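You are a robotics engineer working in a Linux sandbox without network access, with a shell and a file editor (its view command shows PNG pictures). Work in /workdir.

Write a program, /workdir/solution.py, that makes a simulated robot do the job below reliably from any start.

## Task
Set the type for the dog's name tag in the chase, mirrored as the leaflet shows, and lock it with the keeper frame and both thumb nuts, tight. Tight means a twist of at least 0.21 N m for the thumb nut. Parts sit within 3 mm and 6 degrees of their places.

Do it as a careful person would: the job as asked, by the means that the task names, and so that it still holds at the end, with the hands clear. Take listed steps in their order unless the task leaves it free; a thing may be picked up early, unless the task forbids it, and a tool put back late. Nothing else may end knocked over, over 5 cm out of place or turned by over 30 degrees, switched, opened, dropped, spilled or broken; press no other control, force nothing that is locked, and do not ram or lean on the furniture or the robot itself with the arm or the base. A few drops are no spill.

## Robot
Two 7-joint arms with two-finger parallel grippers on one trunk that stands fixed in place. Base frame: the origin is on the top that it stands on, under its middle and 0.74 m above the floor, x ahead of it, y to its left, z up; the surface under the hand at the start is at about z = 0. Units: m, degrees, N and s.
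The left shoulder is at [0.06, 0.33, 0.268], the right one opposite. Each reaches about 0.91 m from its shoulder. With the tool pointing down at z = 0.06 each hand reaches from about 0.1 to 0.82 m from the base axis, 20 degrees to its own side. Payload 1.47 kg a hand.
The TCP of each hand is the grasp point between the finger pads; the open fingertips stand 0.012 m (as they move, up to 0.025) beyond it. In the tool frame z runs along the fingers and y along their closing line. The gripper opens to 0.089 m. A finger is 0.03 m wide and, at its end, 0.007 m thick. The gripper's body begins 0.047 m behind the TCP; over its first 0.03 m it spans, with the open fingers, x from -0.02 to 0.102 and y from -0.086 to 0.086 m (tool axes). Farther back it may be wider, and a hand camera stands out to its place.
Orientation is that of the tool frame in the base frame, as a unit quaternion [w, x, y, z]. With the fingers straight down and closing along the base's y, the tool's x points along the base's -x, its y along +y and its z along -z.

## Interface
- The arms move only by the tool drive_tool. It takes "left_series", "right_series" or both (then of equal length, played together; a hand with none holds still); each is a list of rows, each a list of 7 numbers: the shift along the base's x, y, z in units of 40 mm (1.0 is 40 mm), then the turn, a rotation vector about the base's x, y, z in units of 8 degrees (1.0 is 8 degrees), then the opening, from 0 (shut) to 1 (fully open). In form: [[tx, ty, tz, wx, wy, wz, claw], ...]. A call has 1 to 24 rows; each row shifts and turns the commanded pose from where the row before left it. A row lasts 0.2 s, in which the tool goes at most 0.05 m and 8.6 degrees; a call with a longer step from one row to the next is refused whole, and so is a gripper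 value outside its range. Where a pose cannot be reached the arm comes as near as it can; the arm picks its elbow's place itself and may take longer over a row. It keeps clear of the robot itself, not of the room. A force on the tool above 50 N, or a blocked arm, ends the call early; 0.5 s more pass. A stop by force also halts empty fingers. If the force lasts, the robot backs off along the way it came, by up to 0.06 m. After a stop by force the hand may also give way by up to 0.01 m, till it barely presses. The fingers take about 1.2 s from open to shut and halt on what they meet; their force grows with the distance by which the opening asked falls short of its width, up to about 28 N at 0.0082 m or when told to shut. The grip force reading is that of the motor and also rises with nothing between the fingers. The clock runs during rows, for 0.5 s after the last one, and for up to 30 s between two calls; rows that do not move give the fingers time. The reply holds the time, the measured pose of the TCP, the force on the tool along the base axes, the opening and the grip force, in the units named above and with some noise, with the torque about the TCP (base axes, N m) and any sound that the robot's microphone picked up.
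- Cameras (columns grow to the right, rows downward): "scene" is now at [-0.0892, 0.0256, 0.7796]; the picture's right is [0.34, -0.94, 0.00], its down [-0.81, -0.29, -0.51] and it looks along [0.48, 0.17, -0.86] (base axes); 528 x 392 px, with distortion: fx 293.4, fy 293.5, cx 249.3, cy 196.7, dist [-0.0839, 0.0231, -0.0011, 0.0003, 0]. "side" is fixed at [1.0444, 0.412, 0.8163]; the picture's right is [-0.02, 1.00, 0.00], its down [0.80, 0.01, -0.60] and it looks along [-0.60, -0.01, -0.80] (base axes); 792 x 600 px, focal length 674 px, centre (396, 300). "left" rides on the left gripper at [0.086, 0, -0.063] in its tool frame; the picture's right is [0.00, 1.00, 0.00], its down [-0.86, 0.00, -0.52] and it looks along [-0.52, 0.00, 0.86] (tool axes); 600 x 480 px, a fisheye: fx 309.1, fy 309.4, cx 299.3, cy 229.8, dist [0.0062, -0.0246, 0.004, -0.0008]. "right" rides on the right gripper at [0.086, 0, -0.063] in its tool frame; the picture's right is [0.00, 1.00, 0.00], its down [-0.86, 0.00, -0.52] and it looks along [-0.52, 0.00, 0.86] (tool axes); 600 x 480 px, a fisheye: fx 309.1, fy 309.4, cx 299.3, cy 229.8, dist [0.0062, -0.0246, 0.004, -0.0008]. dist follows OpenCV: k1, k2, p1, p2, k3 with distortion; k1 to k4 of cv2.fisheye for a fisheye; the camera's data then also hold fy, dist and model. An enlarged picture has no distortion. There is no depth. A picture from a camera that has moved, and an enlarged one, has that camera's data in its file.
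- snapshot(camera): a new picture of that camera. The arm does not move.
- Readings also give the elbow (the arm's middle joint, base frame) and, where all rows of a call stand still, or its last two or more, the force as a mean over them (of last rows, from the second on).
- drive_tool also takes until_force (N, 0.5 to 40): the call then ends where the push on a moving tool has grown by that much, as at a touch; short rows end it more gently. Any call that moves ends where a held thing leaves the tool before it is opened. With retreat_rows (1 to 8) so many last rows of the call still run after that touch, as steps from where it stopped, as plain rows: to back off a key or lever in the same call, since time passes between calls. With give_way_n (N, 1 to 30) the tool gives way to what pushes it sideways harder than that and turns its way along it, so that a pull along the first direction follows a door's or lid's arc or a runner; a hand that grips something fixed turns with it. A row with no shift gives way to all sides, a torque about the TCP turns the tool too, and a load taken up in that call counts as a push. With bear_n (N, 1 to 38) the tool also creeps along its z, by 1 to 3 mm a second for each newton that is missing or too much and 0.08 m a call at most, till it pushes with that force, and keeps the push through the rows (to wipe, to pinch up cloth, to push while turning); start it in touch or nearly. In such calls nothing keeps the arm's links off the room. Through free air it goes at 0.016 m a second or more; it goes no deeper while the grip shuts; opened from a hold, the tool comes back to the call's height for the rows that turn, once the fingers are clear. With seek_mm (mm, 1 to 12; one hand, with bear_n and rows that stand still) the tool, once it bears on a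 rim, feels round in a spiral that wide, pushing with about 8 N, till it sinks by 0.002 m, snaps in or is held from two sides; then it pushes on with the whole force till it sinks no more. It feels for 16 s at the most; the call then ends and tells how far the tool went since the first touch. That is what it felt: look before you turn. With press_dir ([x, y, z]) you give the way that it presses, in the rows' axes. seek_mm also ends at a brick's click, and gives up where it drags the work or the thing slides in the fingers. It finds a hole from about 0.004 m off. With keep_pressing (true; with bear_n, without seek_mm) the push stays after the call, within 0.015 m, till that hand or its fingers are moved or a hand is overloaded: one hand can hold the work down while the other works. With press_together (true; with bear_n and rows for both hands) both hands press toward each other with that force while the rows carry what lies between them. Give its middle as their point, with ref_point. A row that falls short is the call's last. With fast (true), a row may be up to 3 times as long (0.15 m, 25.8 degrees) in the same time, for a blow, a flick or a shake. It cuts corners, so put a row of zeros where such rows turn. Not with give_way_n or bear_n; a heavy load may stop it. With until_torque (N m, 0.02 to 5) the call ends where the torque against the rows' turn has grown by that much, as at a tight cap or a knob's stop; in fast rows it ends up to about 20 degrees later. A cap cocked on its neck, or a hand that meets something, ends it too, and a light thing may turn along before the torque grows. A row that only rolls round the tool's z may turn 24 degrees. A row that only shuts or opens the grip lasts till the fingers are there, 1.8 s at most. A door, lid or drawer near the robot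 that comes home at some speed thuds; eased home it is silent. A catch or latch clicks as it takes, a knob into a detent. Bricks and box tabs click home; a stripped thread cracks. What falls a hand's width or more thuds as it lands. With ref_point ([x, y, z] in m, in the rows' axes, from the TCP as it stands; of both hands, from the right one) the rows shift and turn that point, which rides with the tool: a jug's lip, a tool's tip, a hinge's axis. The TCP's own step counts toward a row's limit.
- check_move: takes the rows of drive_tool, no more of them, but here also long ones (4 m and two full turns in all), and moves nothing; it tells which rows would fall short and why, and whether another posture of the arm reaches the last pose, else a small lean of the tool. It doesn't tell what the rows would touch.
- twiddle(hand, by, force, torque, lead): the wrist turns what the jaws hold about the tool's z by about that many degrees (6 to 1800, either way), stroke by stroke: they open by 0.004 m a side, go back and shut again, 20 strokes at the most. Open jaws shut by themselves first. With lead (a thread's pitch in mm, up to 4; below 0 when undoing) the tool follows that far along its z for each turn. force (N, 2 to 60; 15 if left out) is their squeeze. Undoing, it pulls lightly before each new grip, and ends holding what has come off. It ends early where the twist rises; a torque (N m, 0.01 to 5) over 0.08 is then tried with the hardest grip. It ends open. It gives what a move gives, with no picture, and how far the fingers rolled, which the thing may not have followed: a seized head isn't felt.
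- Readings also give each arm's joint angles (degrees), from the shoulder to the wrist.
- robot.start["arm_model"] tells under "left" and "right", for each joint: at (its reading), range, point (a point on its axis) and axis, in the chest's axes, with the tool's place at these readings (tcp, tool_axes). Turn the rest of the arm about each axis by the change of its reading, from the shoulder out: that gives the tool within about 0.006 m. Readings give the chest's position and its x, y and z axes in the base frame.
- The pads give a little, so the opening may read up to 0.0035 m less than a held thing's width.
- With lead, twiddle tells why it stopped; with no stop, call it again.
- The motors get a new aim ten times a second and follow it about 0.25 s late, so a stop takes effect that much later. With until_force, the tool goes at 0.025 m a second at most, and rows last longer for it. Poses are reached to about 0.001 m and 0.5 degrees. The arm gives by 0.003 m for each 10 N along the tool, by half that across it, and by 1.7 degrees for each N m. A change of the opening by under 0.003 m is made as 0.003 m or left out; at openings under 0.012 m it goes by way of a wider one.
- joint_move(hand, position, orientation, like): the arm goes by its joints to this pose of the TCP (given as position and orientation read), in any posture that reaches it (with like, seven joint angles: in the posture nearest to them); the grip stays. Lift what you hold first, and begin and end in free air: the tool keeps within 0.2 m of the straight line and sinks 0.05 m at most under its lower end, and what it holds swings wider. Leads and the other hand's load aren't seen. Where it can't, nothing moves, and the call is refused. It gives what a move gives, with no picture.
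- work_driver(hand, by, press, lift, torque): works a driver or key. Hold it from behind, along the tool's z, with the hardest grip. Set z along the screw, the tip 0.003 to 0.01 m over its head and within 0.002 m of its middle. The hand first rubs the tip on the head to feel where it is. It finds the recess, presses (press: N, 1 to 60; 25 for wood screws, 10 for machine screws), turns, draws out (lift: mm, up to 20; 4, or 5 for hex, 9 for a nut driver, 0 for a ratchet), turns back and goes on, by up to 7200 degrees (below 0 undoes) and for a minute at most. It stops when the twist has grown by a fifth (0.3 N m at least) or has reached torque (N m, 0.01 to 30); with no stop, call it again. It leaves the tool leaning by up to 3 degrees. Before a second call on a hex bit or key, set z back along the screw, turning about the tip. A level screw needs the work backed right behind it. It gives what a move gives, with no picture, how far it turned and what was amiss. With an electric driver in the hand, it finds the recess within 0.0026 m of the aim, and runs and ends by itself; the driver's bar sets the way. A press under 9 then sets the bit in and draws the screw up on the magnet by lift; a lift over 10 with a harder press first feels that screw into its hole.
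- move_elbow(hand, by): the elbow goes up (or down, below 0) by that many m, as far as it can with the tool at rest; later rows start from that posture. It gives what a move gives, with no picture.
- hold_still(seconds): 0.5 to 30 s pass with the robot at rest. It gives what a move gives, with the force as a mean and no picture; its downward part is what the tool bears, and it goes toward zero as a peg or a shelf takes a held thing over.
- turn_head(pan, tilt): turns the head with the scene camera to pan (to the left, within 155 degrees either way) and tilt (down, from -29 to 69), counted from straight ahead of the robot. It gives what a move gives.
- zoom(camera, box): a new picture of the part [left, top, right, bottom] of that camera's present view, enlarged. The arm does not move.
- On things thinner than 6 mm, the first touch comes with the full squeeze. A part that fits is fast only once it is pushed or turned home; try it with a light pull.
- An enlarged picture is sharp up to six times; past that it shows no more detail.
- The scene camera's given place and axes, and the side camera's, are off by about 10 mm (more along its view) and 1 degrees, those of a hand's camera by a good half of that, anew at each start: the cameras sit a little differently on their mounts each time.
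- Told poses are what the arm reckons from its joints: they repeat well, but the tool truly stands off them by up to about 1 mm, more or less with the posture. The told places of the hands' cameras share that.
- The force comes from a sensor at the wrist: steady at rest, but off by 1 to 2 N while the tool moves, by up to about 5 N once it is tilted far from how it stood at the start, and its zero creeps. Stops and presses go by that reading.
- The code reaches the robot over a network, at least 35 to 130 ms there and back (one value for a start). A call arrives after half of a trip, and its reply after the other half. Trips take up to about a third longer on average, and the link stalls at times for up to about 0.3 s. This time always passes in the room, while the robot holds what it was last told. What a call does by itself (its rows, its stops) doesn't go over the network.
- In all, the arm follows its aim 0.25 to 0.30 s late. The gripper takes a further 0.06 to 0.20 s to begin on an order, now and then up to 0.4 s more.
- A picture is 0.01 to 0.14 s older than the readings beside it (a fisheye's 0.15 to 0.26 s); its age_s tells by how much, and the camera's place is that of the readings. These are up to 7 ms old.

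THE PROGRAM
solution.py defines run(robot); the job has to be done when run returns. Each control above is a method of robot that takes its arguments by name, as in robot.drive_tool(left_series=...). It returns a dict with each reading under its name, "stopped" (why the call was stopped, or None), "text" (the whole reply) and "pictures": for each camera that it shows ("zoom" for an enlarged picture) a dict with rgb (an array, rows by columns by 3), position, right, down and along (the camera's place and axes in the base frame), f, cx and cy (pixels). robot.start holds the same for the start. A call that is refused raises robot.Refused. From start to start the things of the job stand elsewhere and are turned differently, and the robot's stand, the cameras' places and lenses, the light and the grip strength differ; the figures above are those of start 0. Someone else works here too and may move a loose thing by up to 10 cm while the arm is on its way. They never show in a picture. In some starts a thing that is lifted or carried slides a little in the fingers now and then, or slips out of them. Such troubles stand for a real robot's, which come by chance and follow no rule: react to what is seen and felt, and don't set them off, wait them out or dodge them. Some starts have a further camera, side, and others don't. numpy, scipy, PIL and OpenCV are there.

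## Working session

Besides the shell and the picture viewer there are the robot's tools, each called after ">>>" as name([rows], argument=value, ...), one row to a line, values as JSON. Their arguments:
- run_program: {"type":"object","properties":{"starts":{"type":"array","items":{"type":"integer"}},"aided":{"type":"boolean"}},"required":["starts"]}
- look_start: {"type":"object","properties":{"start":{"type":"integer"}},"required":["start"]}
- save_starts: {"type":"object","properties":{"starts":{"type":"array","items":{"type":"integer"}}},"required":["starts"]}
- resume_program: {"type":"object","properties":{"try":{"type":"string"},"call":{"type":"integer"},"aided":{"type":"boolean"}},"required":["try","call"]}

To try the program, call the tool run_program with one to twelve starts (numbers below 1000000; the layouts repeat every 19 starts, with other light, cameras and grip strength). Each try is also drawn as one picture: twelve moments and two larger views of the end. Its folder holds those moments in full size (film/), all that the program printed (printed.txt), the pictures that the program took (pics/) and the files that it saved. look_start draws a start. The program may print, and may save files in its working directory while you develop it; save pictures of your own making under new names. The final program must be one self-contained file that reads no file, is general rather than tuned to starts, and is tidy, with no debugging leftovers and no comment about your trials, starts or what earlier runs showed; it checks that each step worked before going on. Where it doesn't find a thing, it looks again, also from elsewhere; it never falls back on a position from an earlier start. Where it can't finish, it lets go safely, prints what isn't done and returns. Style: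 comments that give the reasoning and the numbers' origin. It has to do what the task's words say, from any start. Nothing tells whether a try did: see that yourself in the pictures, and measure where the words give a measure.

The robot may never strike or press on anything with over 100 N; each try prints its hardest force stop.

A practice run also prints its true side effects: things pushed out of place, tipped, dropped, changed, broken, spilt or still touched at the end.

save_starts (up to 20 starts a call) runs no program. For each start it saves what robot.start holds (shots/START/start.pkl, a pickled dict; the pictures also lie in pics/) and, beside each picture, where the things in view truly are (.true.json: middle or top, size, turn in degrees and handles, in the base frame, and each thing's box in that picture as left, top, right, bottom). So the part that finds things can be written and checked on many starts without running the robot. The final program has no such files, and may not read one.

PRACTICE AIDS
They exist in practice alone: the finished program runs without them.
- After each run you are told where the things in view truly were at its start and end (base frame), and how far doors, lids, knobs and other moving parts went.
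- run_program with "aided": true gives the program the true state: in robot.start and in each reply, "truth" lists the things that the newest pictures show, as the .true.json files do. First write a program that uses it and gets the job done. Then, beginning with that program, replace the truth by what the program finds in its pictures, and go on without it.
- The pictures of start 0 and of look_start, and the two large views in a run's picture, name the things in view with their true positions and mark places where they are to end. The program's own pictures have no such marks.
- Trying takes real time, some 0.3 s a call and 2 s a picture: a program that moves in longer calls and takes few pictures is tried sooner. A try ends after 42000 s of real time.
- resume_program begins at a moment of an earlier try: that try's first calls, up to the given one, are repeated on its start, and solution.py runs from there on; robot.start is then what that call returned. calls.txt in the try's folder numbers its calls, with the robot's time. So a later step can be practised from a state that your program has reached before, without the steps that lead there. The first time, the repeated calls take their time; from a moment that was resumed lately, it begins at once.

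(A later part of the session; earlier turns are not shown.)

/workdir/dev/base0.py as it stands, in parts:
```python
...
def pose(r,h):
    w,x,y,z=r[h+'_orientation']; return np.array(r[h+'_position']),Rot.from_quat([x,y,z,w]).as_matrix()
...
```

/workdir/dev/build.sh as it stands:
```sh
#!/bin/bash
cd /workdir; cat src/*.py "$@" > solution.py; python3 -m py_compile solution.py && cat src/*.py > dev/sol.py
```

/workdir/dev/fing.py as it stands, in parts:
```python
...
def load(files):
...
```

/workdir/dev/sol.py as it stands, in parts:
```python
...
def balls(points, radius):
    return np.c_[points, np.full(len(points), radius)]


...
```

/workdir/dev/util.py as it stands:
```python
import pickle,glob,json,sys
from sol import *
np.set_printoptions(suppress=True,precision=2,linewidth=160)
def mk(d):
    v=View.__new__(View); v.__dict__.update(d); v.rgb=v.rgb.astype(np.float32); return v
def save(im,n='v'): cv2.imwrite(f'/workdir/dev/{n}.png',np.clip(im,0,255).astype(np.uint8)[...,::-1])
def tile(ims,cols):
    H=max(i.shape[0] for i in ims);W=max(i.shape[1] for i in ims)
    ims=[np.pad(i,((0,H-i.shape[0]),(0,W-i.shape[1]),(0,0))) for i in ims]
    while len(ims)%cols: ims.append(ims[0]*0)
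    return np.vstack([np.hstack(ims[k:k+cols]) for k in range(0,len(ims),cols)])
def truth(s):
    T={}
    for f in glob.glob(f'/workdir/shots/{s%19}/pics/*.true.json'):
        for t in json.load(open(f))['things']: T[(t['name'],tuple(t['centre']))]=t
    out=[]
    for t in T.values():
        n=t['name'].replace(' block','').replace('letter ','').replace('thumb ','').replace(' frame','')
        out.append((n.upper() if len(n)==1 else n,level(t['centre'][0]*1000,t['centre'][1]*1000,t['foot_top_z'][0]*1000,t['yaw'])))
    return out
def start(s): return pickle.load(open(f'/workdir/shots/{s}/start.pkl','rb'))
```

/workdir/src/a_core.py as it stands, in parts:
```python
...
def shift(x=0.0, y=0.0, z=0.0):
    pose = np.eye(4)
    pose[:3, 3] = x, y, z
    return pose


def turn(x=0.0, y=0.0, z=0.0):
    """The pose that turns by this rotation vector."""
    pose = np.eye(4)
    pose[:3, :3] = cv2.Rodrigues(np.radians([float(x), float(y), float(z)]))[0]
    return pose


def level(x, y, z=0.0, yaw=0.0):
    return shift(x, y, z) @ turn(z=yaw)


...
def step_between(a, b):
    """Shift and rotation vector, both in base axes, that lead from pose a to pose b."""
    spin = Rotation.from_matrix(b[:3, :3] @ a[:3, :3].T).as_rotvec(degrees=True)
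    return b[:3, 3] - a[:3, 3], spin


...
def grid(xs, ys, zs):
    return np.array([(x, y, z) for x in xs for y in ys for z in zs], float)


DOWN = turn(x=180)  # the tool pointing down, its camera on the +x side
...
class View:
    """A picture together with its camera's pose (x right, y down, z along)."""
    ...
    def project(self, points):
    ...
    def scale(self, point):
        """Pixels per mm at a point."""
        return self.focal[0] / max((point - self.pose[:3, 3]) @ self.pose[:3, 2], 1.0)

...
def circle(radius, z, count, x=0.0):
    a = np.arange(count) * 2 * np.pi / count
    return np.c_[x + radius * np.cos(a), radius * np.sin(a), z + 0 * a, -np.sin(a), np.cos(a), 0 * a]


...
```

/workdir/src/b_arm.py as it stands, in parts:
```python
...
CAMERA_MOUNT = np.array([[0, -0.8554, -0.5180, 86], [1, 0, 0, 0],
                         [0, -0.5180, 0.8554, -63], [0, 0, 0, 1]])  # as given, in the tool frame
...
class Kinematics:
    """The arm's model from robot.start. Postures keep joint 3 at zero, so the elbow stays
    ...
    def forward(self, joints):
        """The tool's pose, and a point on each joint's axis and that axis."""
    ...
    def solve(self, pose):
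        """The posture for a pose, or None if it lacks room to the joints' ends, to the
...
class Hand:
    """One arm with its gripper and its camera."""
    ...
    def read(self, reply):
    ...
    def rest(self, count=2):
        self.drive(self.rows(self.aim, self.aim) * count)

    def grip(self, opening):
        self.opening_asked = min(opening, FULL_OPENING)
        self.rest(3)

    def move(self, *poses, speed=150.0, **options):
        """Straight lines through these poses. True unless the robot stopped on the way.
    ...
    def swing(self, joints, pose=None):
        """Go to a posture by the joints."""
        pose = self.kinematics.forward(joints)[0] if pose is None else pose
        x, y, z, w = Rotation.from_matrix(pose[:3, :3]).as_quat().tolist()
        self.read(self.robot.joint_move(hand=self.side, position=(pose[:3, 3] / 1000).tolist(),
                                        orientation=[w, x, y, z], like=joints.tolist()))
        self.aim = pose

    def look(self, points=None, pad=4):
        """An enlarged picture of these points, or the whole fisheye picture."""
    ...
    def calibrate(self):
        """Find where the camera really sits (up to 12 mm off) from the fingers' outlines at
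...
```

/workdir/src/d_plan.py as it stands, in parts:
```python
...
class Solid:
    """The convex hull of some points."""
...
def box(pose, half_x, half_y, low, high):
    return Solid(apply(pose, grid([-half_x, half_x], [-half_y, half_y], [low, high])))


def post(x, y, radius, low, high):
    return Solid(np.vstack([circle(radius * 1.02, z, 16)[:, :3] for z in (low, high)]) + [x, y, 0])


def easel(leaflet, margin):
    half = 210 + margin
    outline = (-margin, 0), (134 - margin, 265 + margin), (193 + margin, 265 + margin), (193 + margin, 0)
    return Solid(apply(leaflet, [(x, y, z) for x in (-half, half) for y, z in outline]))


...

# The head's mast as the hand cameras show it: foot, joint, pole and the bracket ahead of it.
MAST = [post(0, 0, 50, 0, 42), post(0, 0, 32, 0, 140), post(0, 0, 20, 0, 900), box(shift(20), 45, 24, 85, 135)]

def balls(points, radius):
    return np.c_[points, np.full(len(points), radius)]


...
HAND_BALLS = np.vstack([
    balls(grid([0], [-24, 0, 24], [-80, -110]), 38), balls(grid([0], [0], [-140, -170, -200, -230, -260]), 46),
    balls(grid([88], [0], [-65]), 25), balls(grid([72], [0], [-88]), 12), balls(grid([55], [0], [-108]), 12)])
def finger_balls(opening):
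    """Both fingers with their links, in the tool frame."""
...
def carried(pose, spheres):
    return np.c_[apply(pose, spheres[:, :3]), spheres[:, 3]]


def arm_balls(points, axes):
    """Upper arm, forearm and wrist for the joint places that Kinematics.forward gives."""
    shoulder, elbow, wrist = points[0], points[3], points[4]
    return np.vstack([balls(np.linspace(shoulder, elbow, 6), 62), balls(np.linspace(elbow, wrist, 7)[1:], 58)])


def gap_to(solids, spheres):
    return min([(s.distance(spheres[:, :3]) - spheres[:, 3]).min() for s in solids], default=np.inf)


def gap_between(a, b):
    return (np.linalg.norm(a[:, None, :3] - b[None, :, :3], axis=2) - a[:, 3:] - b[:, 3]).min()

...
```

View /workdir/start0/pics/000_side.png

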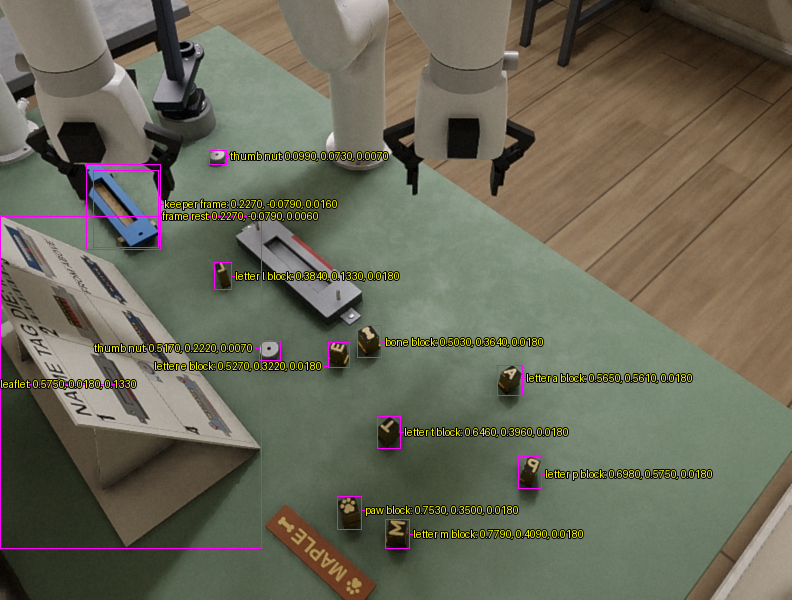

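View /workdir/start0/pics/000_scene.png

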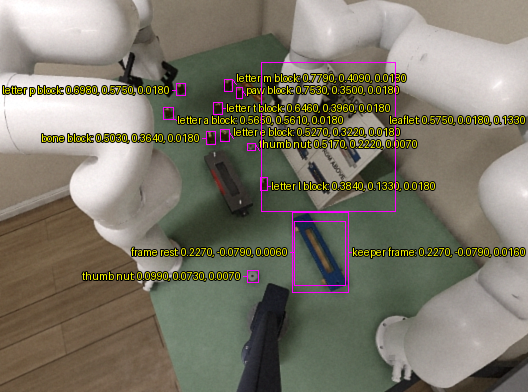

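```bash
cd /workdir && cat dev/t.py; cat runs/008_start4/calls.txt | tail -40 | cut -c1-200; ls runs/008_start4/ runs/006_start1
```

```text
from util import *
import sol
class FH:
    def __init__(s,st,side): s.side=side; s.kinematics=Kinematics(st,side); s.joints=np.array(st[side+'_joint angles'])
def draw(v,im,B,col,k=1):
    for b in B:
        u=v.project(b[:3]); cv2.circle(im,tuple(int(a*k) for a in u),int(b[3]*v.scale(b[:3])*k),col,1,cv2.LINE_AA)
def wire(v,im,pts,k=1):
    cv2.polylines(im,[cv2.convexHull((v.project(pts)*k).astype(np.int32))],True,(255,255,0),1,cv2.LINE_AA)
ims=[]
M=[np.vstack([circle(r,z,16)[:,:3] for z in(a,b)]) for r,a,b in((50,0,42),(32,0,140),(20,0,600))]+[grid([-25,65],[-24,24],[85,135])]
for s in(0,1,7,11):
    st=start(s); v=View(st['pictures']['side']); im=v.rgb.astype(np.uint8).copy()
    for side in('left','right'):
        h=FH(st,side); T,P,A=h.kinematics.forward(h.joints)
        draw(v,im,arm_balls(P,A),(255,0,0)); draw(v,im,carried(T,np.vstack([HAND_BALLS,finger_balls(88)])),(0,255,255))
    for m in M: wire(v,im,m)
    ims.append(im)
save(tile(ims,2))
L=[(n,mk(v),T) for n,v,T in pickle.load(open('../runs/008_start4/log.pkl','rb')) if n=='mast']
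ims=[]
for n,v,T in L:
    im=cv2.resize(v.rgb,None,fx=2,fy=2).astype(np.uint8)
    for m in M[:2]+M[3:]: wire(v,im,m,2)
    u=(v.project(np.array([0,0,100]))*2).astype(int); ims.append(im[max(0,u[1]-200):u[1]+200,u[0]-200:u[0]+200])
st=start(4); h=FH(st,'left'); v=L[2][1]; im=v.rgb.astype(np.uint8).copy(); T,P,A=h.kinematics.forward(np.array([17.3,-13.5,1.6,63.1,.7,130.2,-.9])); draw(v,im,arm_balls(P,A)[:6],(255,0,0)); print(A[1],A[3],P); ims.append(im[80:,100:500])
save(tile(ims,4),'v2')
45 55.2 s drive_tool
46 56.8 s drive_tool
47 58.9 s drive_tool
48 61.5 s drive_tool
49 62.4 s drive_tool
50 64.2 s drive_tool
51 65.8 s drive_tool
52 67.9 s drive_tool
53 69.6 s joint_move
54 70.3 s drive_tool
55 70.4 s zoom
56 70.4 s zoom
57 73.0 s joint_move
58 73.8 s drive_tool
59 73.9 s zoom
60 73.9 s zoom
61 76.5 s joint_move
62 77.2 s drive_tool
63 77.3 s zoom
64 77.3 s zoom
65 79.1 s drive_tool
66 81.2 s drive_tool
67 83.7 s drive_tool
68 84.6 s drive_tool
69 86.4 s drive_tool
70 88.2 s drive_tool
71 89.8 s joint_move
72 90.5 s drive_tool
73 90.6 s snapshot
74 92.0 s joint_move
75 92.8 s drive_tool
76 92.8 s snapshot
77 95.0 s joint_move
78 95.7 s drive_tool
79 97.7 s drive_tool
80 99.2 s joint_move
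81 100.0 s drive_tool
82 100.9 s joint_move
83 101.7 s drive_tool
84 101.7 s snapshot
runs/006_start1:
calls.txt
film.png
log.pkl
printed.txt
solution.py

runs/008_start4/:
calls.txt
film.png
printed.txt
solution.py
```

```bash
cd /workdir && cat > dev/r2.py <<'EOF'
import pickle
def run(robot):
    np.set_printoptions(suppress=True,precision=2,linewidth=160)
    H={s:Hand(robot,s) for s in('left','right')}; log=[]
    def keep(n,v,extra=None):
        d=dict(v.__dict__); d['rgb']=v.rgb.astype(np.uint8); log.append((n,d,extra))
    def go(h,T):
        q=h.kinematics.solve(T)
        if q is None: print('noik'); return False
        try: h.swing(q,T)
        except robot.Refused as e: print('REF',e); return False
        h.rest(1); return True
    park={}
    for s,h in H.items():
        sg=1 if s=='left' else -1
        h.move(shift(z=400-h.pose[2,3])@h.pose)
        park[s]=level(60,330*sg,0,-20*sg)@level(270,0,600,0)@DOWN
        go(h,park[s])
        print(h.calibrate(),step_between(CAMERA_MOUNT,h.mount)); h.grip(88)
    for pan,tilt in((0,55),(0,69),(45,60),(-45,60),(90,69),(-90,69),(140,69)):
        r=robot.turn_head(pan=pan,tilt=tilt); print(list(r['pictures']))
        v=View(robot.snapshot(camera='scene')['pictures']['scene']); keep('scene',v,{s:h.joints for s,h in H.items()}); print(pan,tilt,v.pose[:3,3])
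    for s,h in H.items():
        sg=1 if s=='left' else -1
        for P in(level(260,0,330,0)@DOWN@turn(y=-45),level(200,150*sg,330,40*sg)@DOWN@turn(y=-50),level(0,150*sg,330,90*sg)@DOWN@turn(y=-40),level(-20,140*sg,150,90*sg)@DOWN@turn(y=-20),level(330,0,450,-45*sg+0)@DOWN@turn(y=-45)):
            if go(h,P): keep('hand',h.look(),{s:h.joints for s,h in H.items()})
        go(h,park[s])
    pickle.dump(log,open('log.pkl','wb'))
EOF
dev/build.sh dev/r2.py
```

```text
(no output)
```

>>> run_program(starts=[4])

```text
start 4: the program ran to its end; ended at 70 s after 56 calls; force stops 0; side effects: none; picture: runs/009_start4/film.png
truly, at the start (base frame, m): paw block middle [0.255, -0.001, 0.018], turned 0.0 degrees; letter m block middle [0.208, -0.162, 0.018], turned 60.0 degrees; letter a block middle [0.322, 0.06, 0.018], turned -34.0 degrees; letter p block middle [0.373, 0.035, 0.018], turned -141.0 degrees; letter l block middle [0.429, 0.017, 0.018], turned -108.0 degrees; letter e block middle [0.416, -0.159, 0.018], turned -50.0 degrees; bone block middle [0.325, 0.003, 0.018], turned 98.0 degrees; keeper frame middle [0.814, -0.008, 0.016], turned -34.0 degrees; thumb nut middle [0.727, -0.191, 0.007], turned -145.0 degrees; thumb nut middle [0.49, 0.039, 0.007], turned -136.0 degrees; leaflet middle [0.623, 0.222, 0.133], turned -1.0 degrees; letter t block middle [0.213, 0.027, 0.018], turned 2.0 degrees; leather name tag middle [0.16, 0.192, 0.002], turned 6.0 degrees
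truly, at the end (base frame, m): paw block middle [0.255, -0.001, 0.018], turned 0.0 degrees; letter m block middle [0.208, -0.162, 0.018], turned 60.0 degrees; letter a block middle [0.322, 0.06, 0.018], turned -34.0 degrees; letter p block middle [0.373, 0.035, 0.018], turned -141.0 degrees; letter l block middle [0.429, 0.017, 0.018], turned -108.0 degrees; letter e block middle [0.416, -0.159, 0.018], turned -50.0 degrees; bone block middle [0.325, 0.003, 0.018], turned 98.0 degrees; keeper frame middle [0.814, -0.008, 0.016], turned -34.0 degrees; thumb nut middle [0.727, -0.191, 0.007], turned -145.0 degrees; thumb nut middle [0.49, 0.039, 0.007], turned -136.0 degrees
0.995 (array([ 9.55, -3.63, -3.84]), array([ 0.24,  0.07, -0.77]))
1.0 (array([-7.3 ,  1.95,  2.59]), array([ 0.27, -0.06,  0.11]))
[]
0 55 [-79.2   0.1 785.3]
[]
0 69 [-98.6   0.  768.1]
[]
45 60 [-107.5   52.3  778.4]
[]
-45 60 [-107.6  -52.4  778.4]
[]
90 69 [-160.    61.3  768. ]
[]
-90 69 [-160.   -61.4  768.1]
[]
140 69 [-206.9   39.6  768.1]
noik
noik
noik
noik
```

```bash
cd /workdir/dev && cat > t.py <<'EOF'
from util import *
L=[(n,mk(v),e) for n,v,e in pickle.load(open('../runs/009_start4/log.pkl','rb'))]
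save(tile([v.rgb for n,v,e in L if n=='scene'],3),'v')
save(tile([v.rgb for n,v,e in L if n=='hand'],3),'v2')
EOF
python3 t.py
```

```text
(no output)
```

View /workdir/dev/v.png

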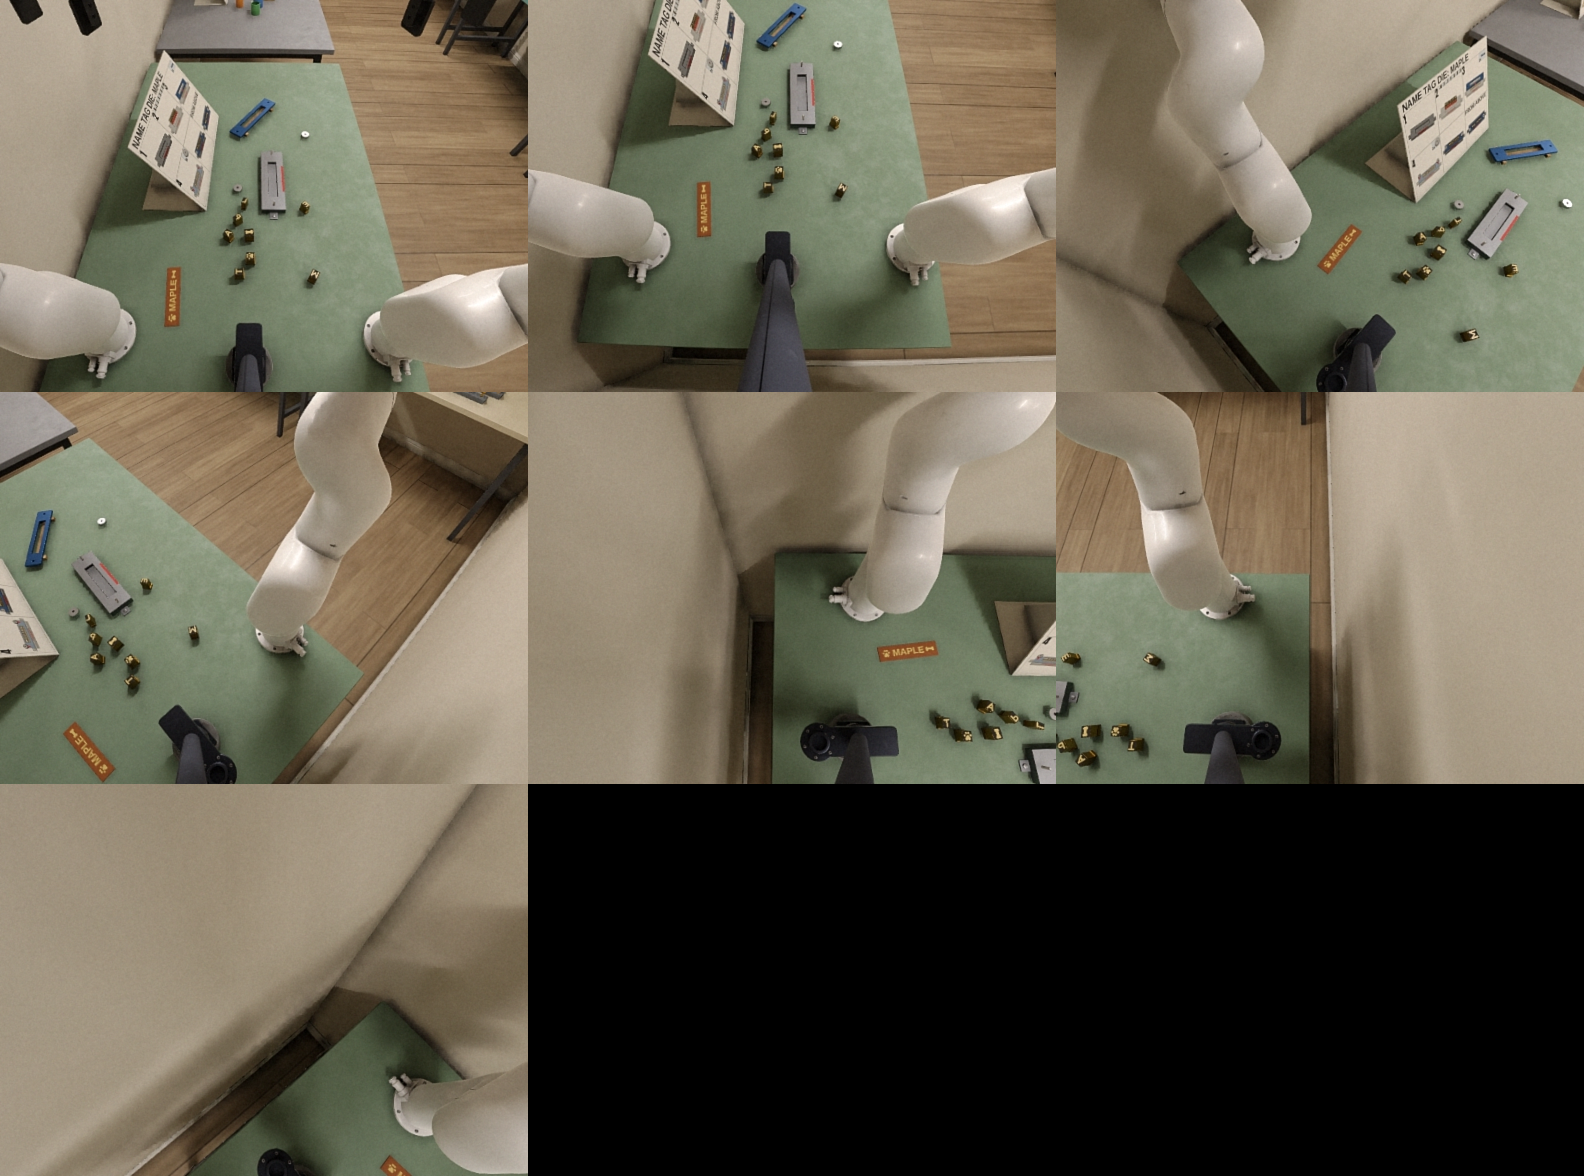

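View /workdir/dev/v2.png

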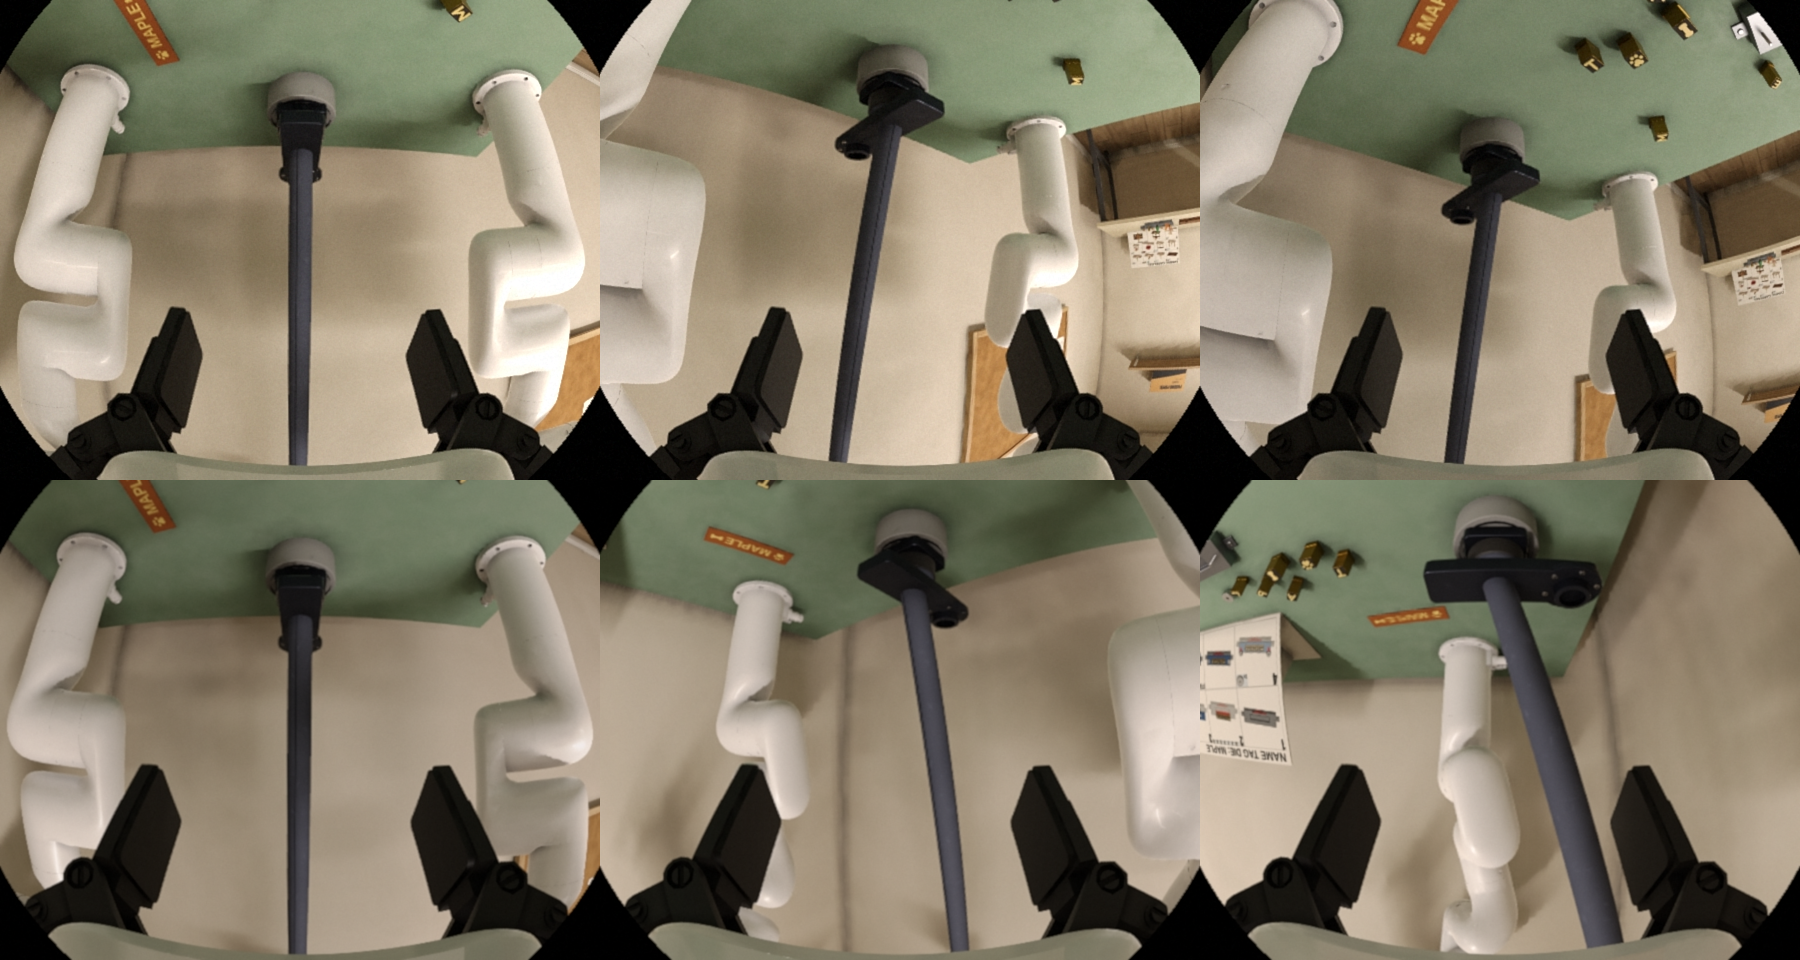

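```bash
cd /workdir/dev && cat > t.py <<'EOF'
from util import *
L=[(n,mk(v),e) for n,v,e in pickle.load(open('../runs/009_start4/log.pkl','rb'))]
st=start(4); K={s:Kinematics(st,s) for s in('left','right')}
for s in K: 
    T,P,A=K[s].forward(np.array([0,0,0,90.,0,90,0])); print(s,P,A,T[:3,3])
def draw(v,im,B,col,k=1):
    for b in B:
        loc=(b[:3]-v.pose[:3,3])@v.pose[:3,:3]
        if loc[2]<20: continue
        d=b[:3]-v.pose[:3,3]; D=np.linalg.norm(d); d/=D
        a=np.cross(d,[0.1,0.2,1]); a/=np.linalg.norm(a); c=np.cross(d,a); t=np.linspace(0,6.283,30)[:,None]
        r=b[3]*D/np.sqrt(max(D*D-b[3]**2,1))
        cv2.polylines(im,[(v.project(b[:3]+r*(a*np.cos(t)+c*np.sin(t)))*k).astype(np.int32)],True,col,1,cv2.LINE_AA)
def wire(v,im,pts,k=1):
    cv2.polylines(im,[cv2.convexHull((v.project(pts)*k).astype(np.int32))],True,(255,255,0),1,cv2.LINE_AA)
def cyl(x0,r,a,b,x1=None): return np.vstack([circle(r,a,16,x0)[:,:3],circle(r,b,16,x0 if x1 is None else x1)[:,:3]])
M=[cyl(0,48,0,45),cyl(0,36,0,100),grid([-70,68],[-26,26],[95,122]),cyl(-82,31,95,130),cyl(0,16,120,300,-48),cyl(-48,16,300,450,-88)]
def arm_balls2(points,axes,side):
    sh,el,wr=points[1],points[3],points[5]
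    sg=1
    a2=axes[1]*sg; a4=axes[3]*sg
    return sh,el,wr
ims=[]
for n,v,e in L:
    if n!='hand': continue
    im=v.rgb.astype(np.uint8).copy()
    for m in M: wire(v,im,m)
    for s in K:
        T,P,A=K[s].forward(e[s]); draw(v,im,balls(P[:5],8),(255,0,0)); 
        for i in(1,3): draw(v,im,balls(P[i]+A[i]*np.array([[-100],[-50],[50],[100]]),4),(0,0,255));draw(v,im,balls(P[i]+A[i]*np.array([[100]]),8),(0,0,255))
    ims.append(im)
save(tile(ims,3),'v2')
EOF
python3 t.py
```

```text
left [[ 60.1  330.1  267.9 ]
 [ 60.1  330.1  267.9 ]
 [ 60.15 330.17 560.92]
 [112.64 330.08 560.96]
 [455.14 330.11 638.38]
 [455.14 330.11 638.38]
 [531.13 330.12 541.37]] [[ 0.  0. -1.]
 [-0.  1.  0.]
 [-0.  0. -1.]
 [-0.  1.  0.]
 [-1. -0.  0.]
 [-0.  1. -0.]
 [-0. -0.  1.]] [531.13 330.18 391.67]
right [[  60.1  -329.9   267.9 ]
 [  60.1  -329.9   267.9 ]
 [  60.05 -329.89  560.88]
 [ 112.49 -329.91  560.92]
 [ 454.98 -329.93  638.44]
 [ 454.98 -329.93  638.44]
 [ 531.06 -329.91  541.47]] [[ 0.  0.  1.]
 [ 0.  1.  0.]
 [-0.  0.  1.]
 [ 0.  1. -0.]
 [ 1.  0.  0.]
 [-0.  1.  0.]
 [ 0.  0. -1.]] [ 531.11 -329.9   391.67]
```

View /workdir/dev/v2.png

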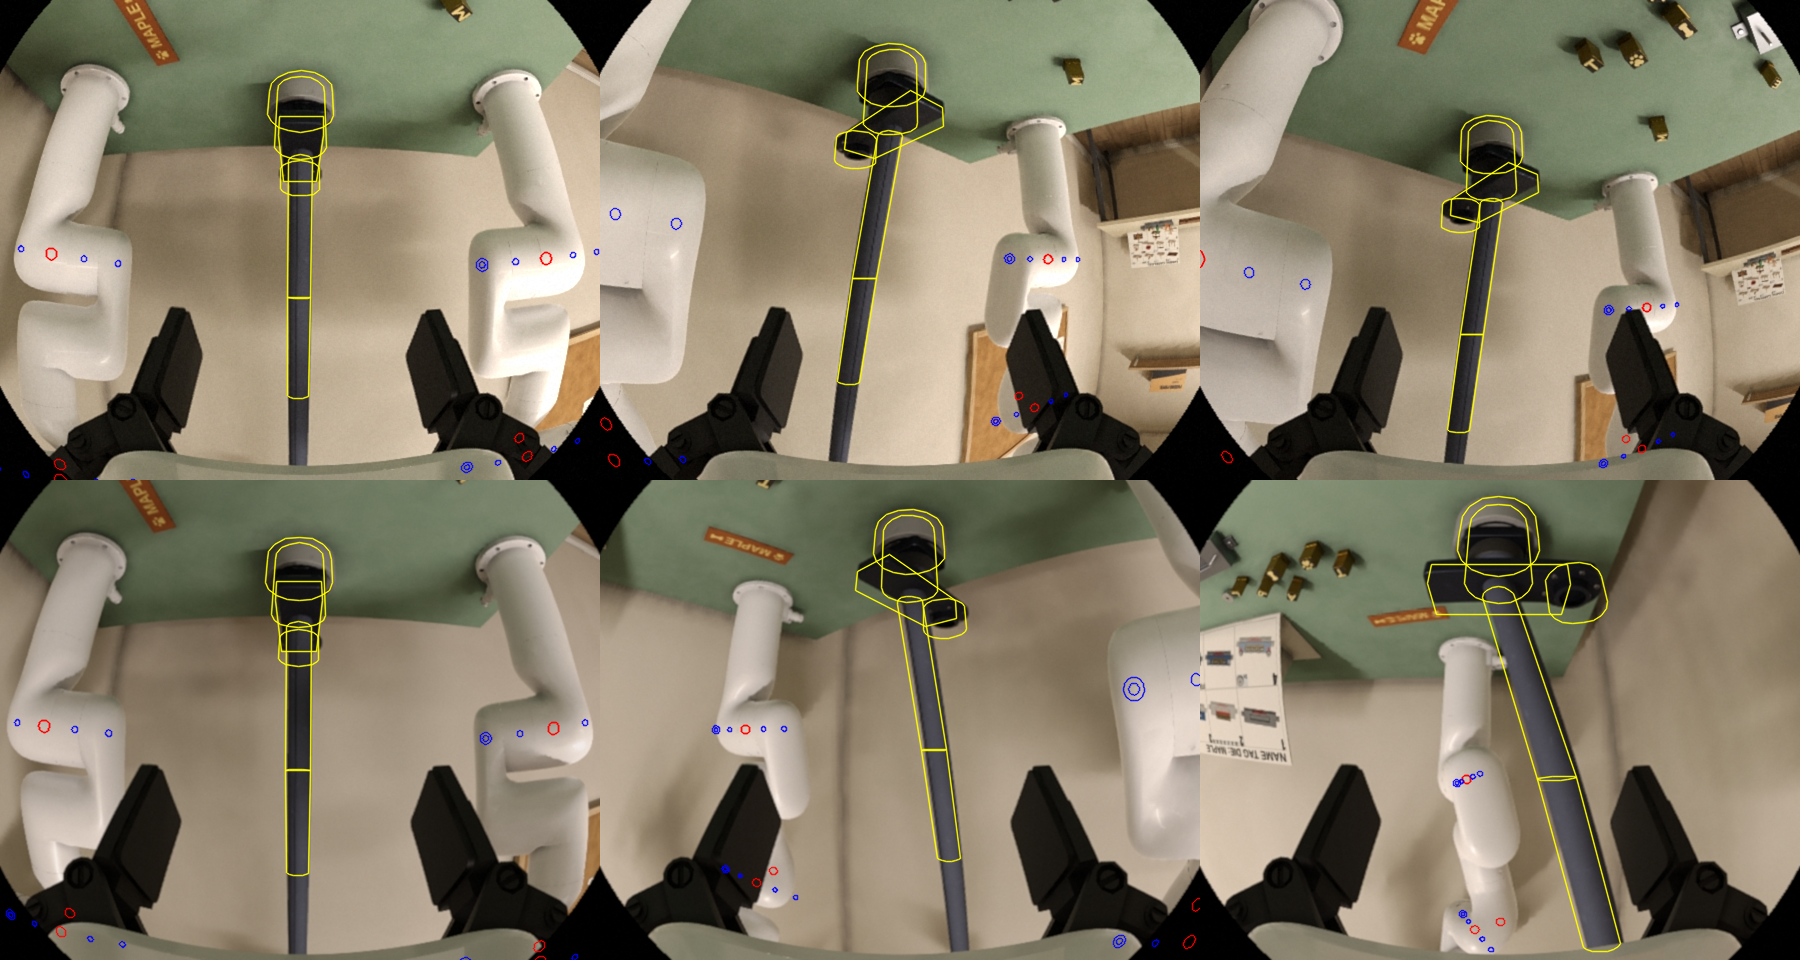

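```bash
cd /workdir && python3 - <<'EOF'
p='src/d_plan.py'; s=open(p).read()
old=s[s.index("def post("):s.index("def easel(")]
new='''def post(x, y, radius, low, high, lean=0.0):
    rings = [circle(radius * 1.02, z, 16, dx)[:, :3] for z, dx in ((low, 0), (high, lean))]
    return Solid(np.vstack(rings) + [x, y, 0])


'''
s=s.replace(old,new)
old=s[s.index("# The head's mast"):s.index("def balls(")]
new='''# The head's mast as the hand cameras show it: foot, neck, plate, flange and leaning pole.
MAST = [post(0, 0, 48, 0, 45), post(0, 0, 36, 0, 100), box(shift(), 70, 26, 88, 118),
        post(-82, 0, 31, 88, 126), post(0, 0, 16, 118, 720, lean=-160)]


'''
s=s.replace(old,new)
old=s[s.index("def arm_balls("):s.index("def gap_to(")]
new='''def arm_balls(points, axes):
    """Upper arm and forearm for the joint places that Kinematics.forward gives. The upper
    arm's housing stands 115 mm off toward the robot's middle; elbow and wrist bulge."""
    shoulder, elbow, wrist = points[0], points[3], points[4]
    inward = -np.sign(shoulder[1]) * axes[1]
    return np.vstack([balls(np.linspace(shoulder, points[2], 6), 50),
                      balls(np.linspace(shoulder, (shoulder + points[2]) / 2, 4) + 72 * inward, 48),
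                      balls(np.linspace(elbow, wrist, 7), 56),
                      balls([joint + side * inward for joint in (elbow, wrist) for side in (-50, 50)], 50)])


'''
s=s.replace(old,new); open(p,'w').write(s)
EOF
dev/build.sh; cd dev; cat > t.py <<'EOF'
from util import *
def draw(v,im,B,col,k=1):
    for b in B:
        u=v.project(b[:3]); cv2.circle(im,tuple(int(a*k) for a in u),int(b[3]*v.scale(b[:3])*k),col,1,cv2.LINE_AA)
ims=[]
for s,c in((1,'side'),(7,'side'),(11,'scene'),(7,'scene')):
    st=start(s); v=View(st['pictures'][c]); k=1 if c=='side' else 1.5; im=cv2.resize(v.rgb,None,fx=k,fy=k).astype(np.uint8).copy()
    for side in('left','right'):
        K=Kinematics(st,side); T,P,A=K.forward(np.array(st[side+'_joint angles']))
        draw(v,im,arm_balls(P,A),(255,0,0),k); draw(v,im,carried(T,np.vstack([HAND_BALLS,finger_balls(88)])),(0,255,255),k)
    ims.append(im)
save(tile(ims,2))
EOF
python3 t.py
```

```text
(no output)
```

View /workdir/dev/v.png

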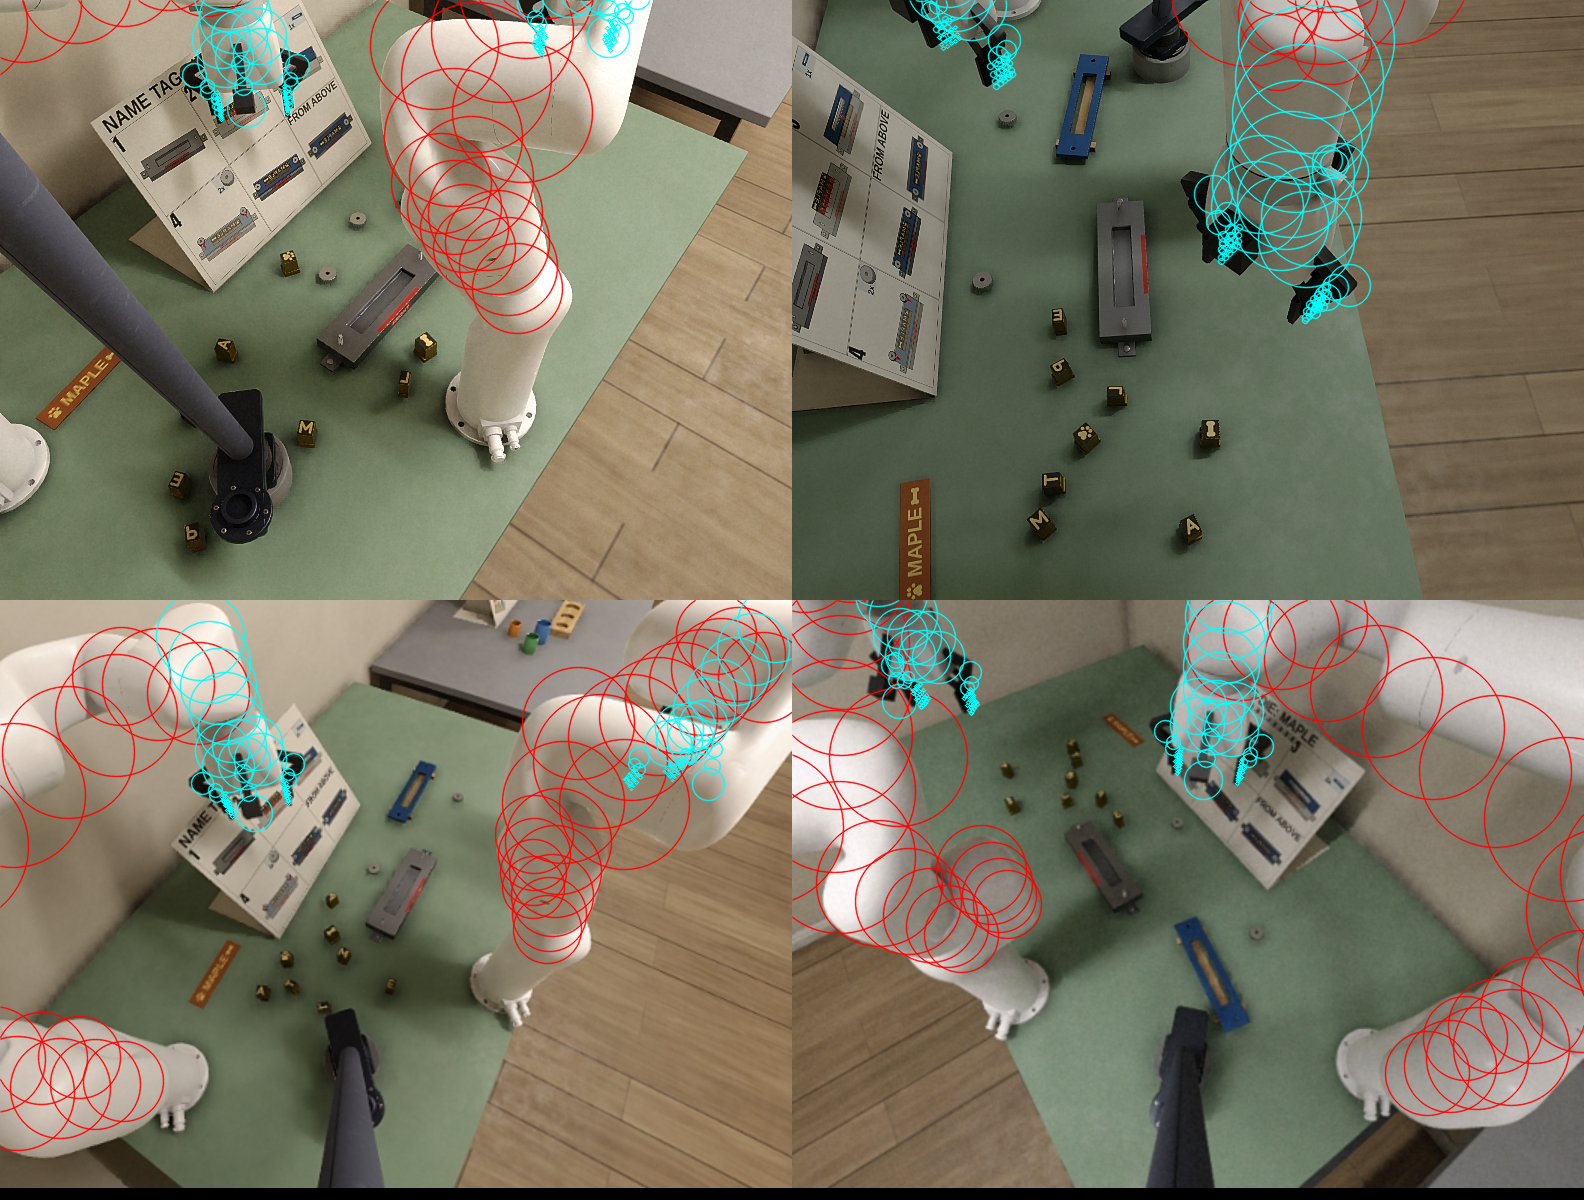

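```bash
cd /workdir && python3 - <<'EOF'
p='src/d_plan.py'; s=open(p).read()
old=s[s.index("def arm_balls("):s.index("def gap_to(")]
new='''def arm_balls(points, axes):
    """Upper arm and forearm for the joint places that Kinematics.forward gives. The upper
    arm's housing stands 120 mm off toward the robot's middle, the elbow's 130 mm away."""
    shoulder, elbow, wrist = points[0], points[3], points[4]
    inward = -np.sign(shoulder[1]) * axes[1]
    bend = wrist + axes[4] * ((elbow - wrist) @ axes[4])
    return balls(np.vstack([
        np.linspace(shoulder, elbow, 6), np.linspace(bend, wrist, 7), wrist + np.outer([-50, 50], inward),
        np.linspace(shoulder, (shoulder + points[2]) / 2, 4) + 68 * inward,
        np.linspace(elbow, 0.7 * bend + 0.3 * wrist, 3) - 78 * inward]), 53)


'''
s=s.replace(old,new); open(p,'w').write(s)
EOF
dev/build.sh; cd dev; cat > t.py <<'EOF'
from util import *
L=[(n,mk(v),e) for n,v,e in pickle.load(open('../runs/009_start4/log.pkl','rb'))]
S=[v for n,v,e in L if n=='scene']; Hh=[v for n,v,e in L if n=='hand']
ims=[]
for v in (S[4],S[0],S[5],Hh[5],Hh[1]):
    im=cv2.resize(v.rgb,None,fx=1.3,fy=1.3).astype(np.uint8).copy()
    def ln(a,b,c):
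        p=np.linspace(a,b,60); loc=(p-v.pose[:3,3])@v.pose[:3,:3]; p=p[loc[:,2]>0.55*np.linalg.norm(loc,axis=1)]
        if len(p)>1: cv2.polylines(im,[((v.project(p)+.5)*1.3).astype(np.int32)],False,c,1)
    for z,c in((0,(255,0,0)),(-740,(0,0,255))):
        for y in(450,550,-400): ln((-300,y,z),(1300,y,z),c)
        for x in(-200,-300,-400,1200): ln((x,-500,z),(x,600,z),c)
    for x,y in((-300,450),(-300,550),(-400,450),(-400,550)): ln((x,y,-740),(x,y,700),(255,255,0))
    ims.append(im)
save(tile(ims,3))
EOF
python3 t.py
```

```text
(no output)
```

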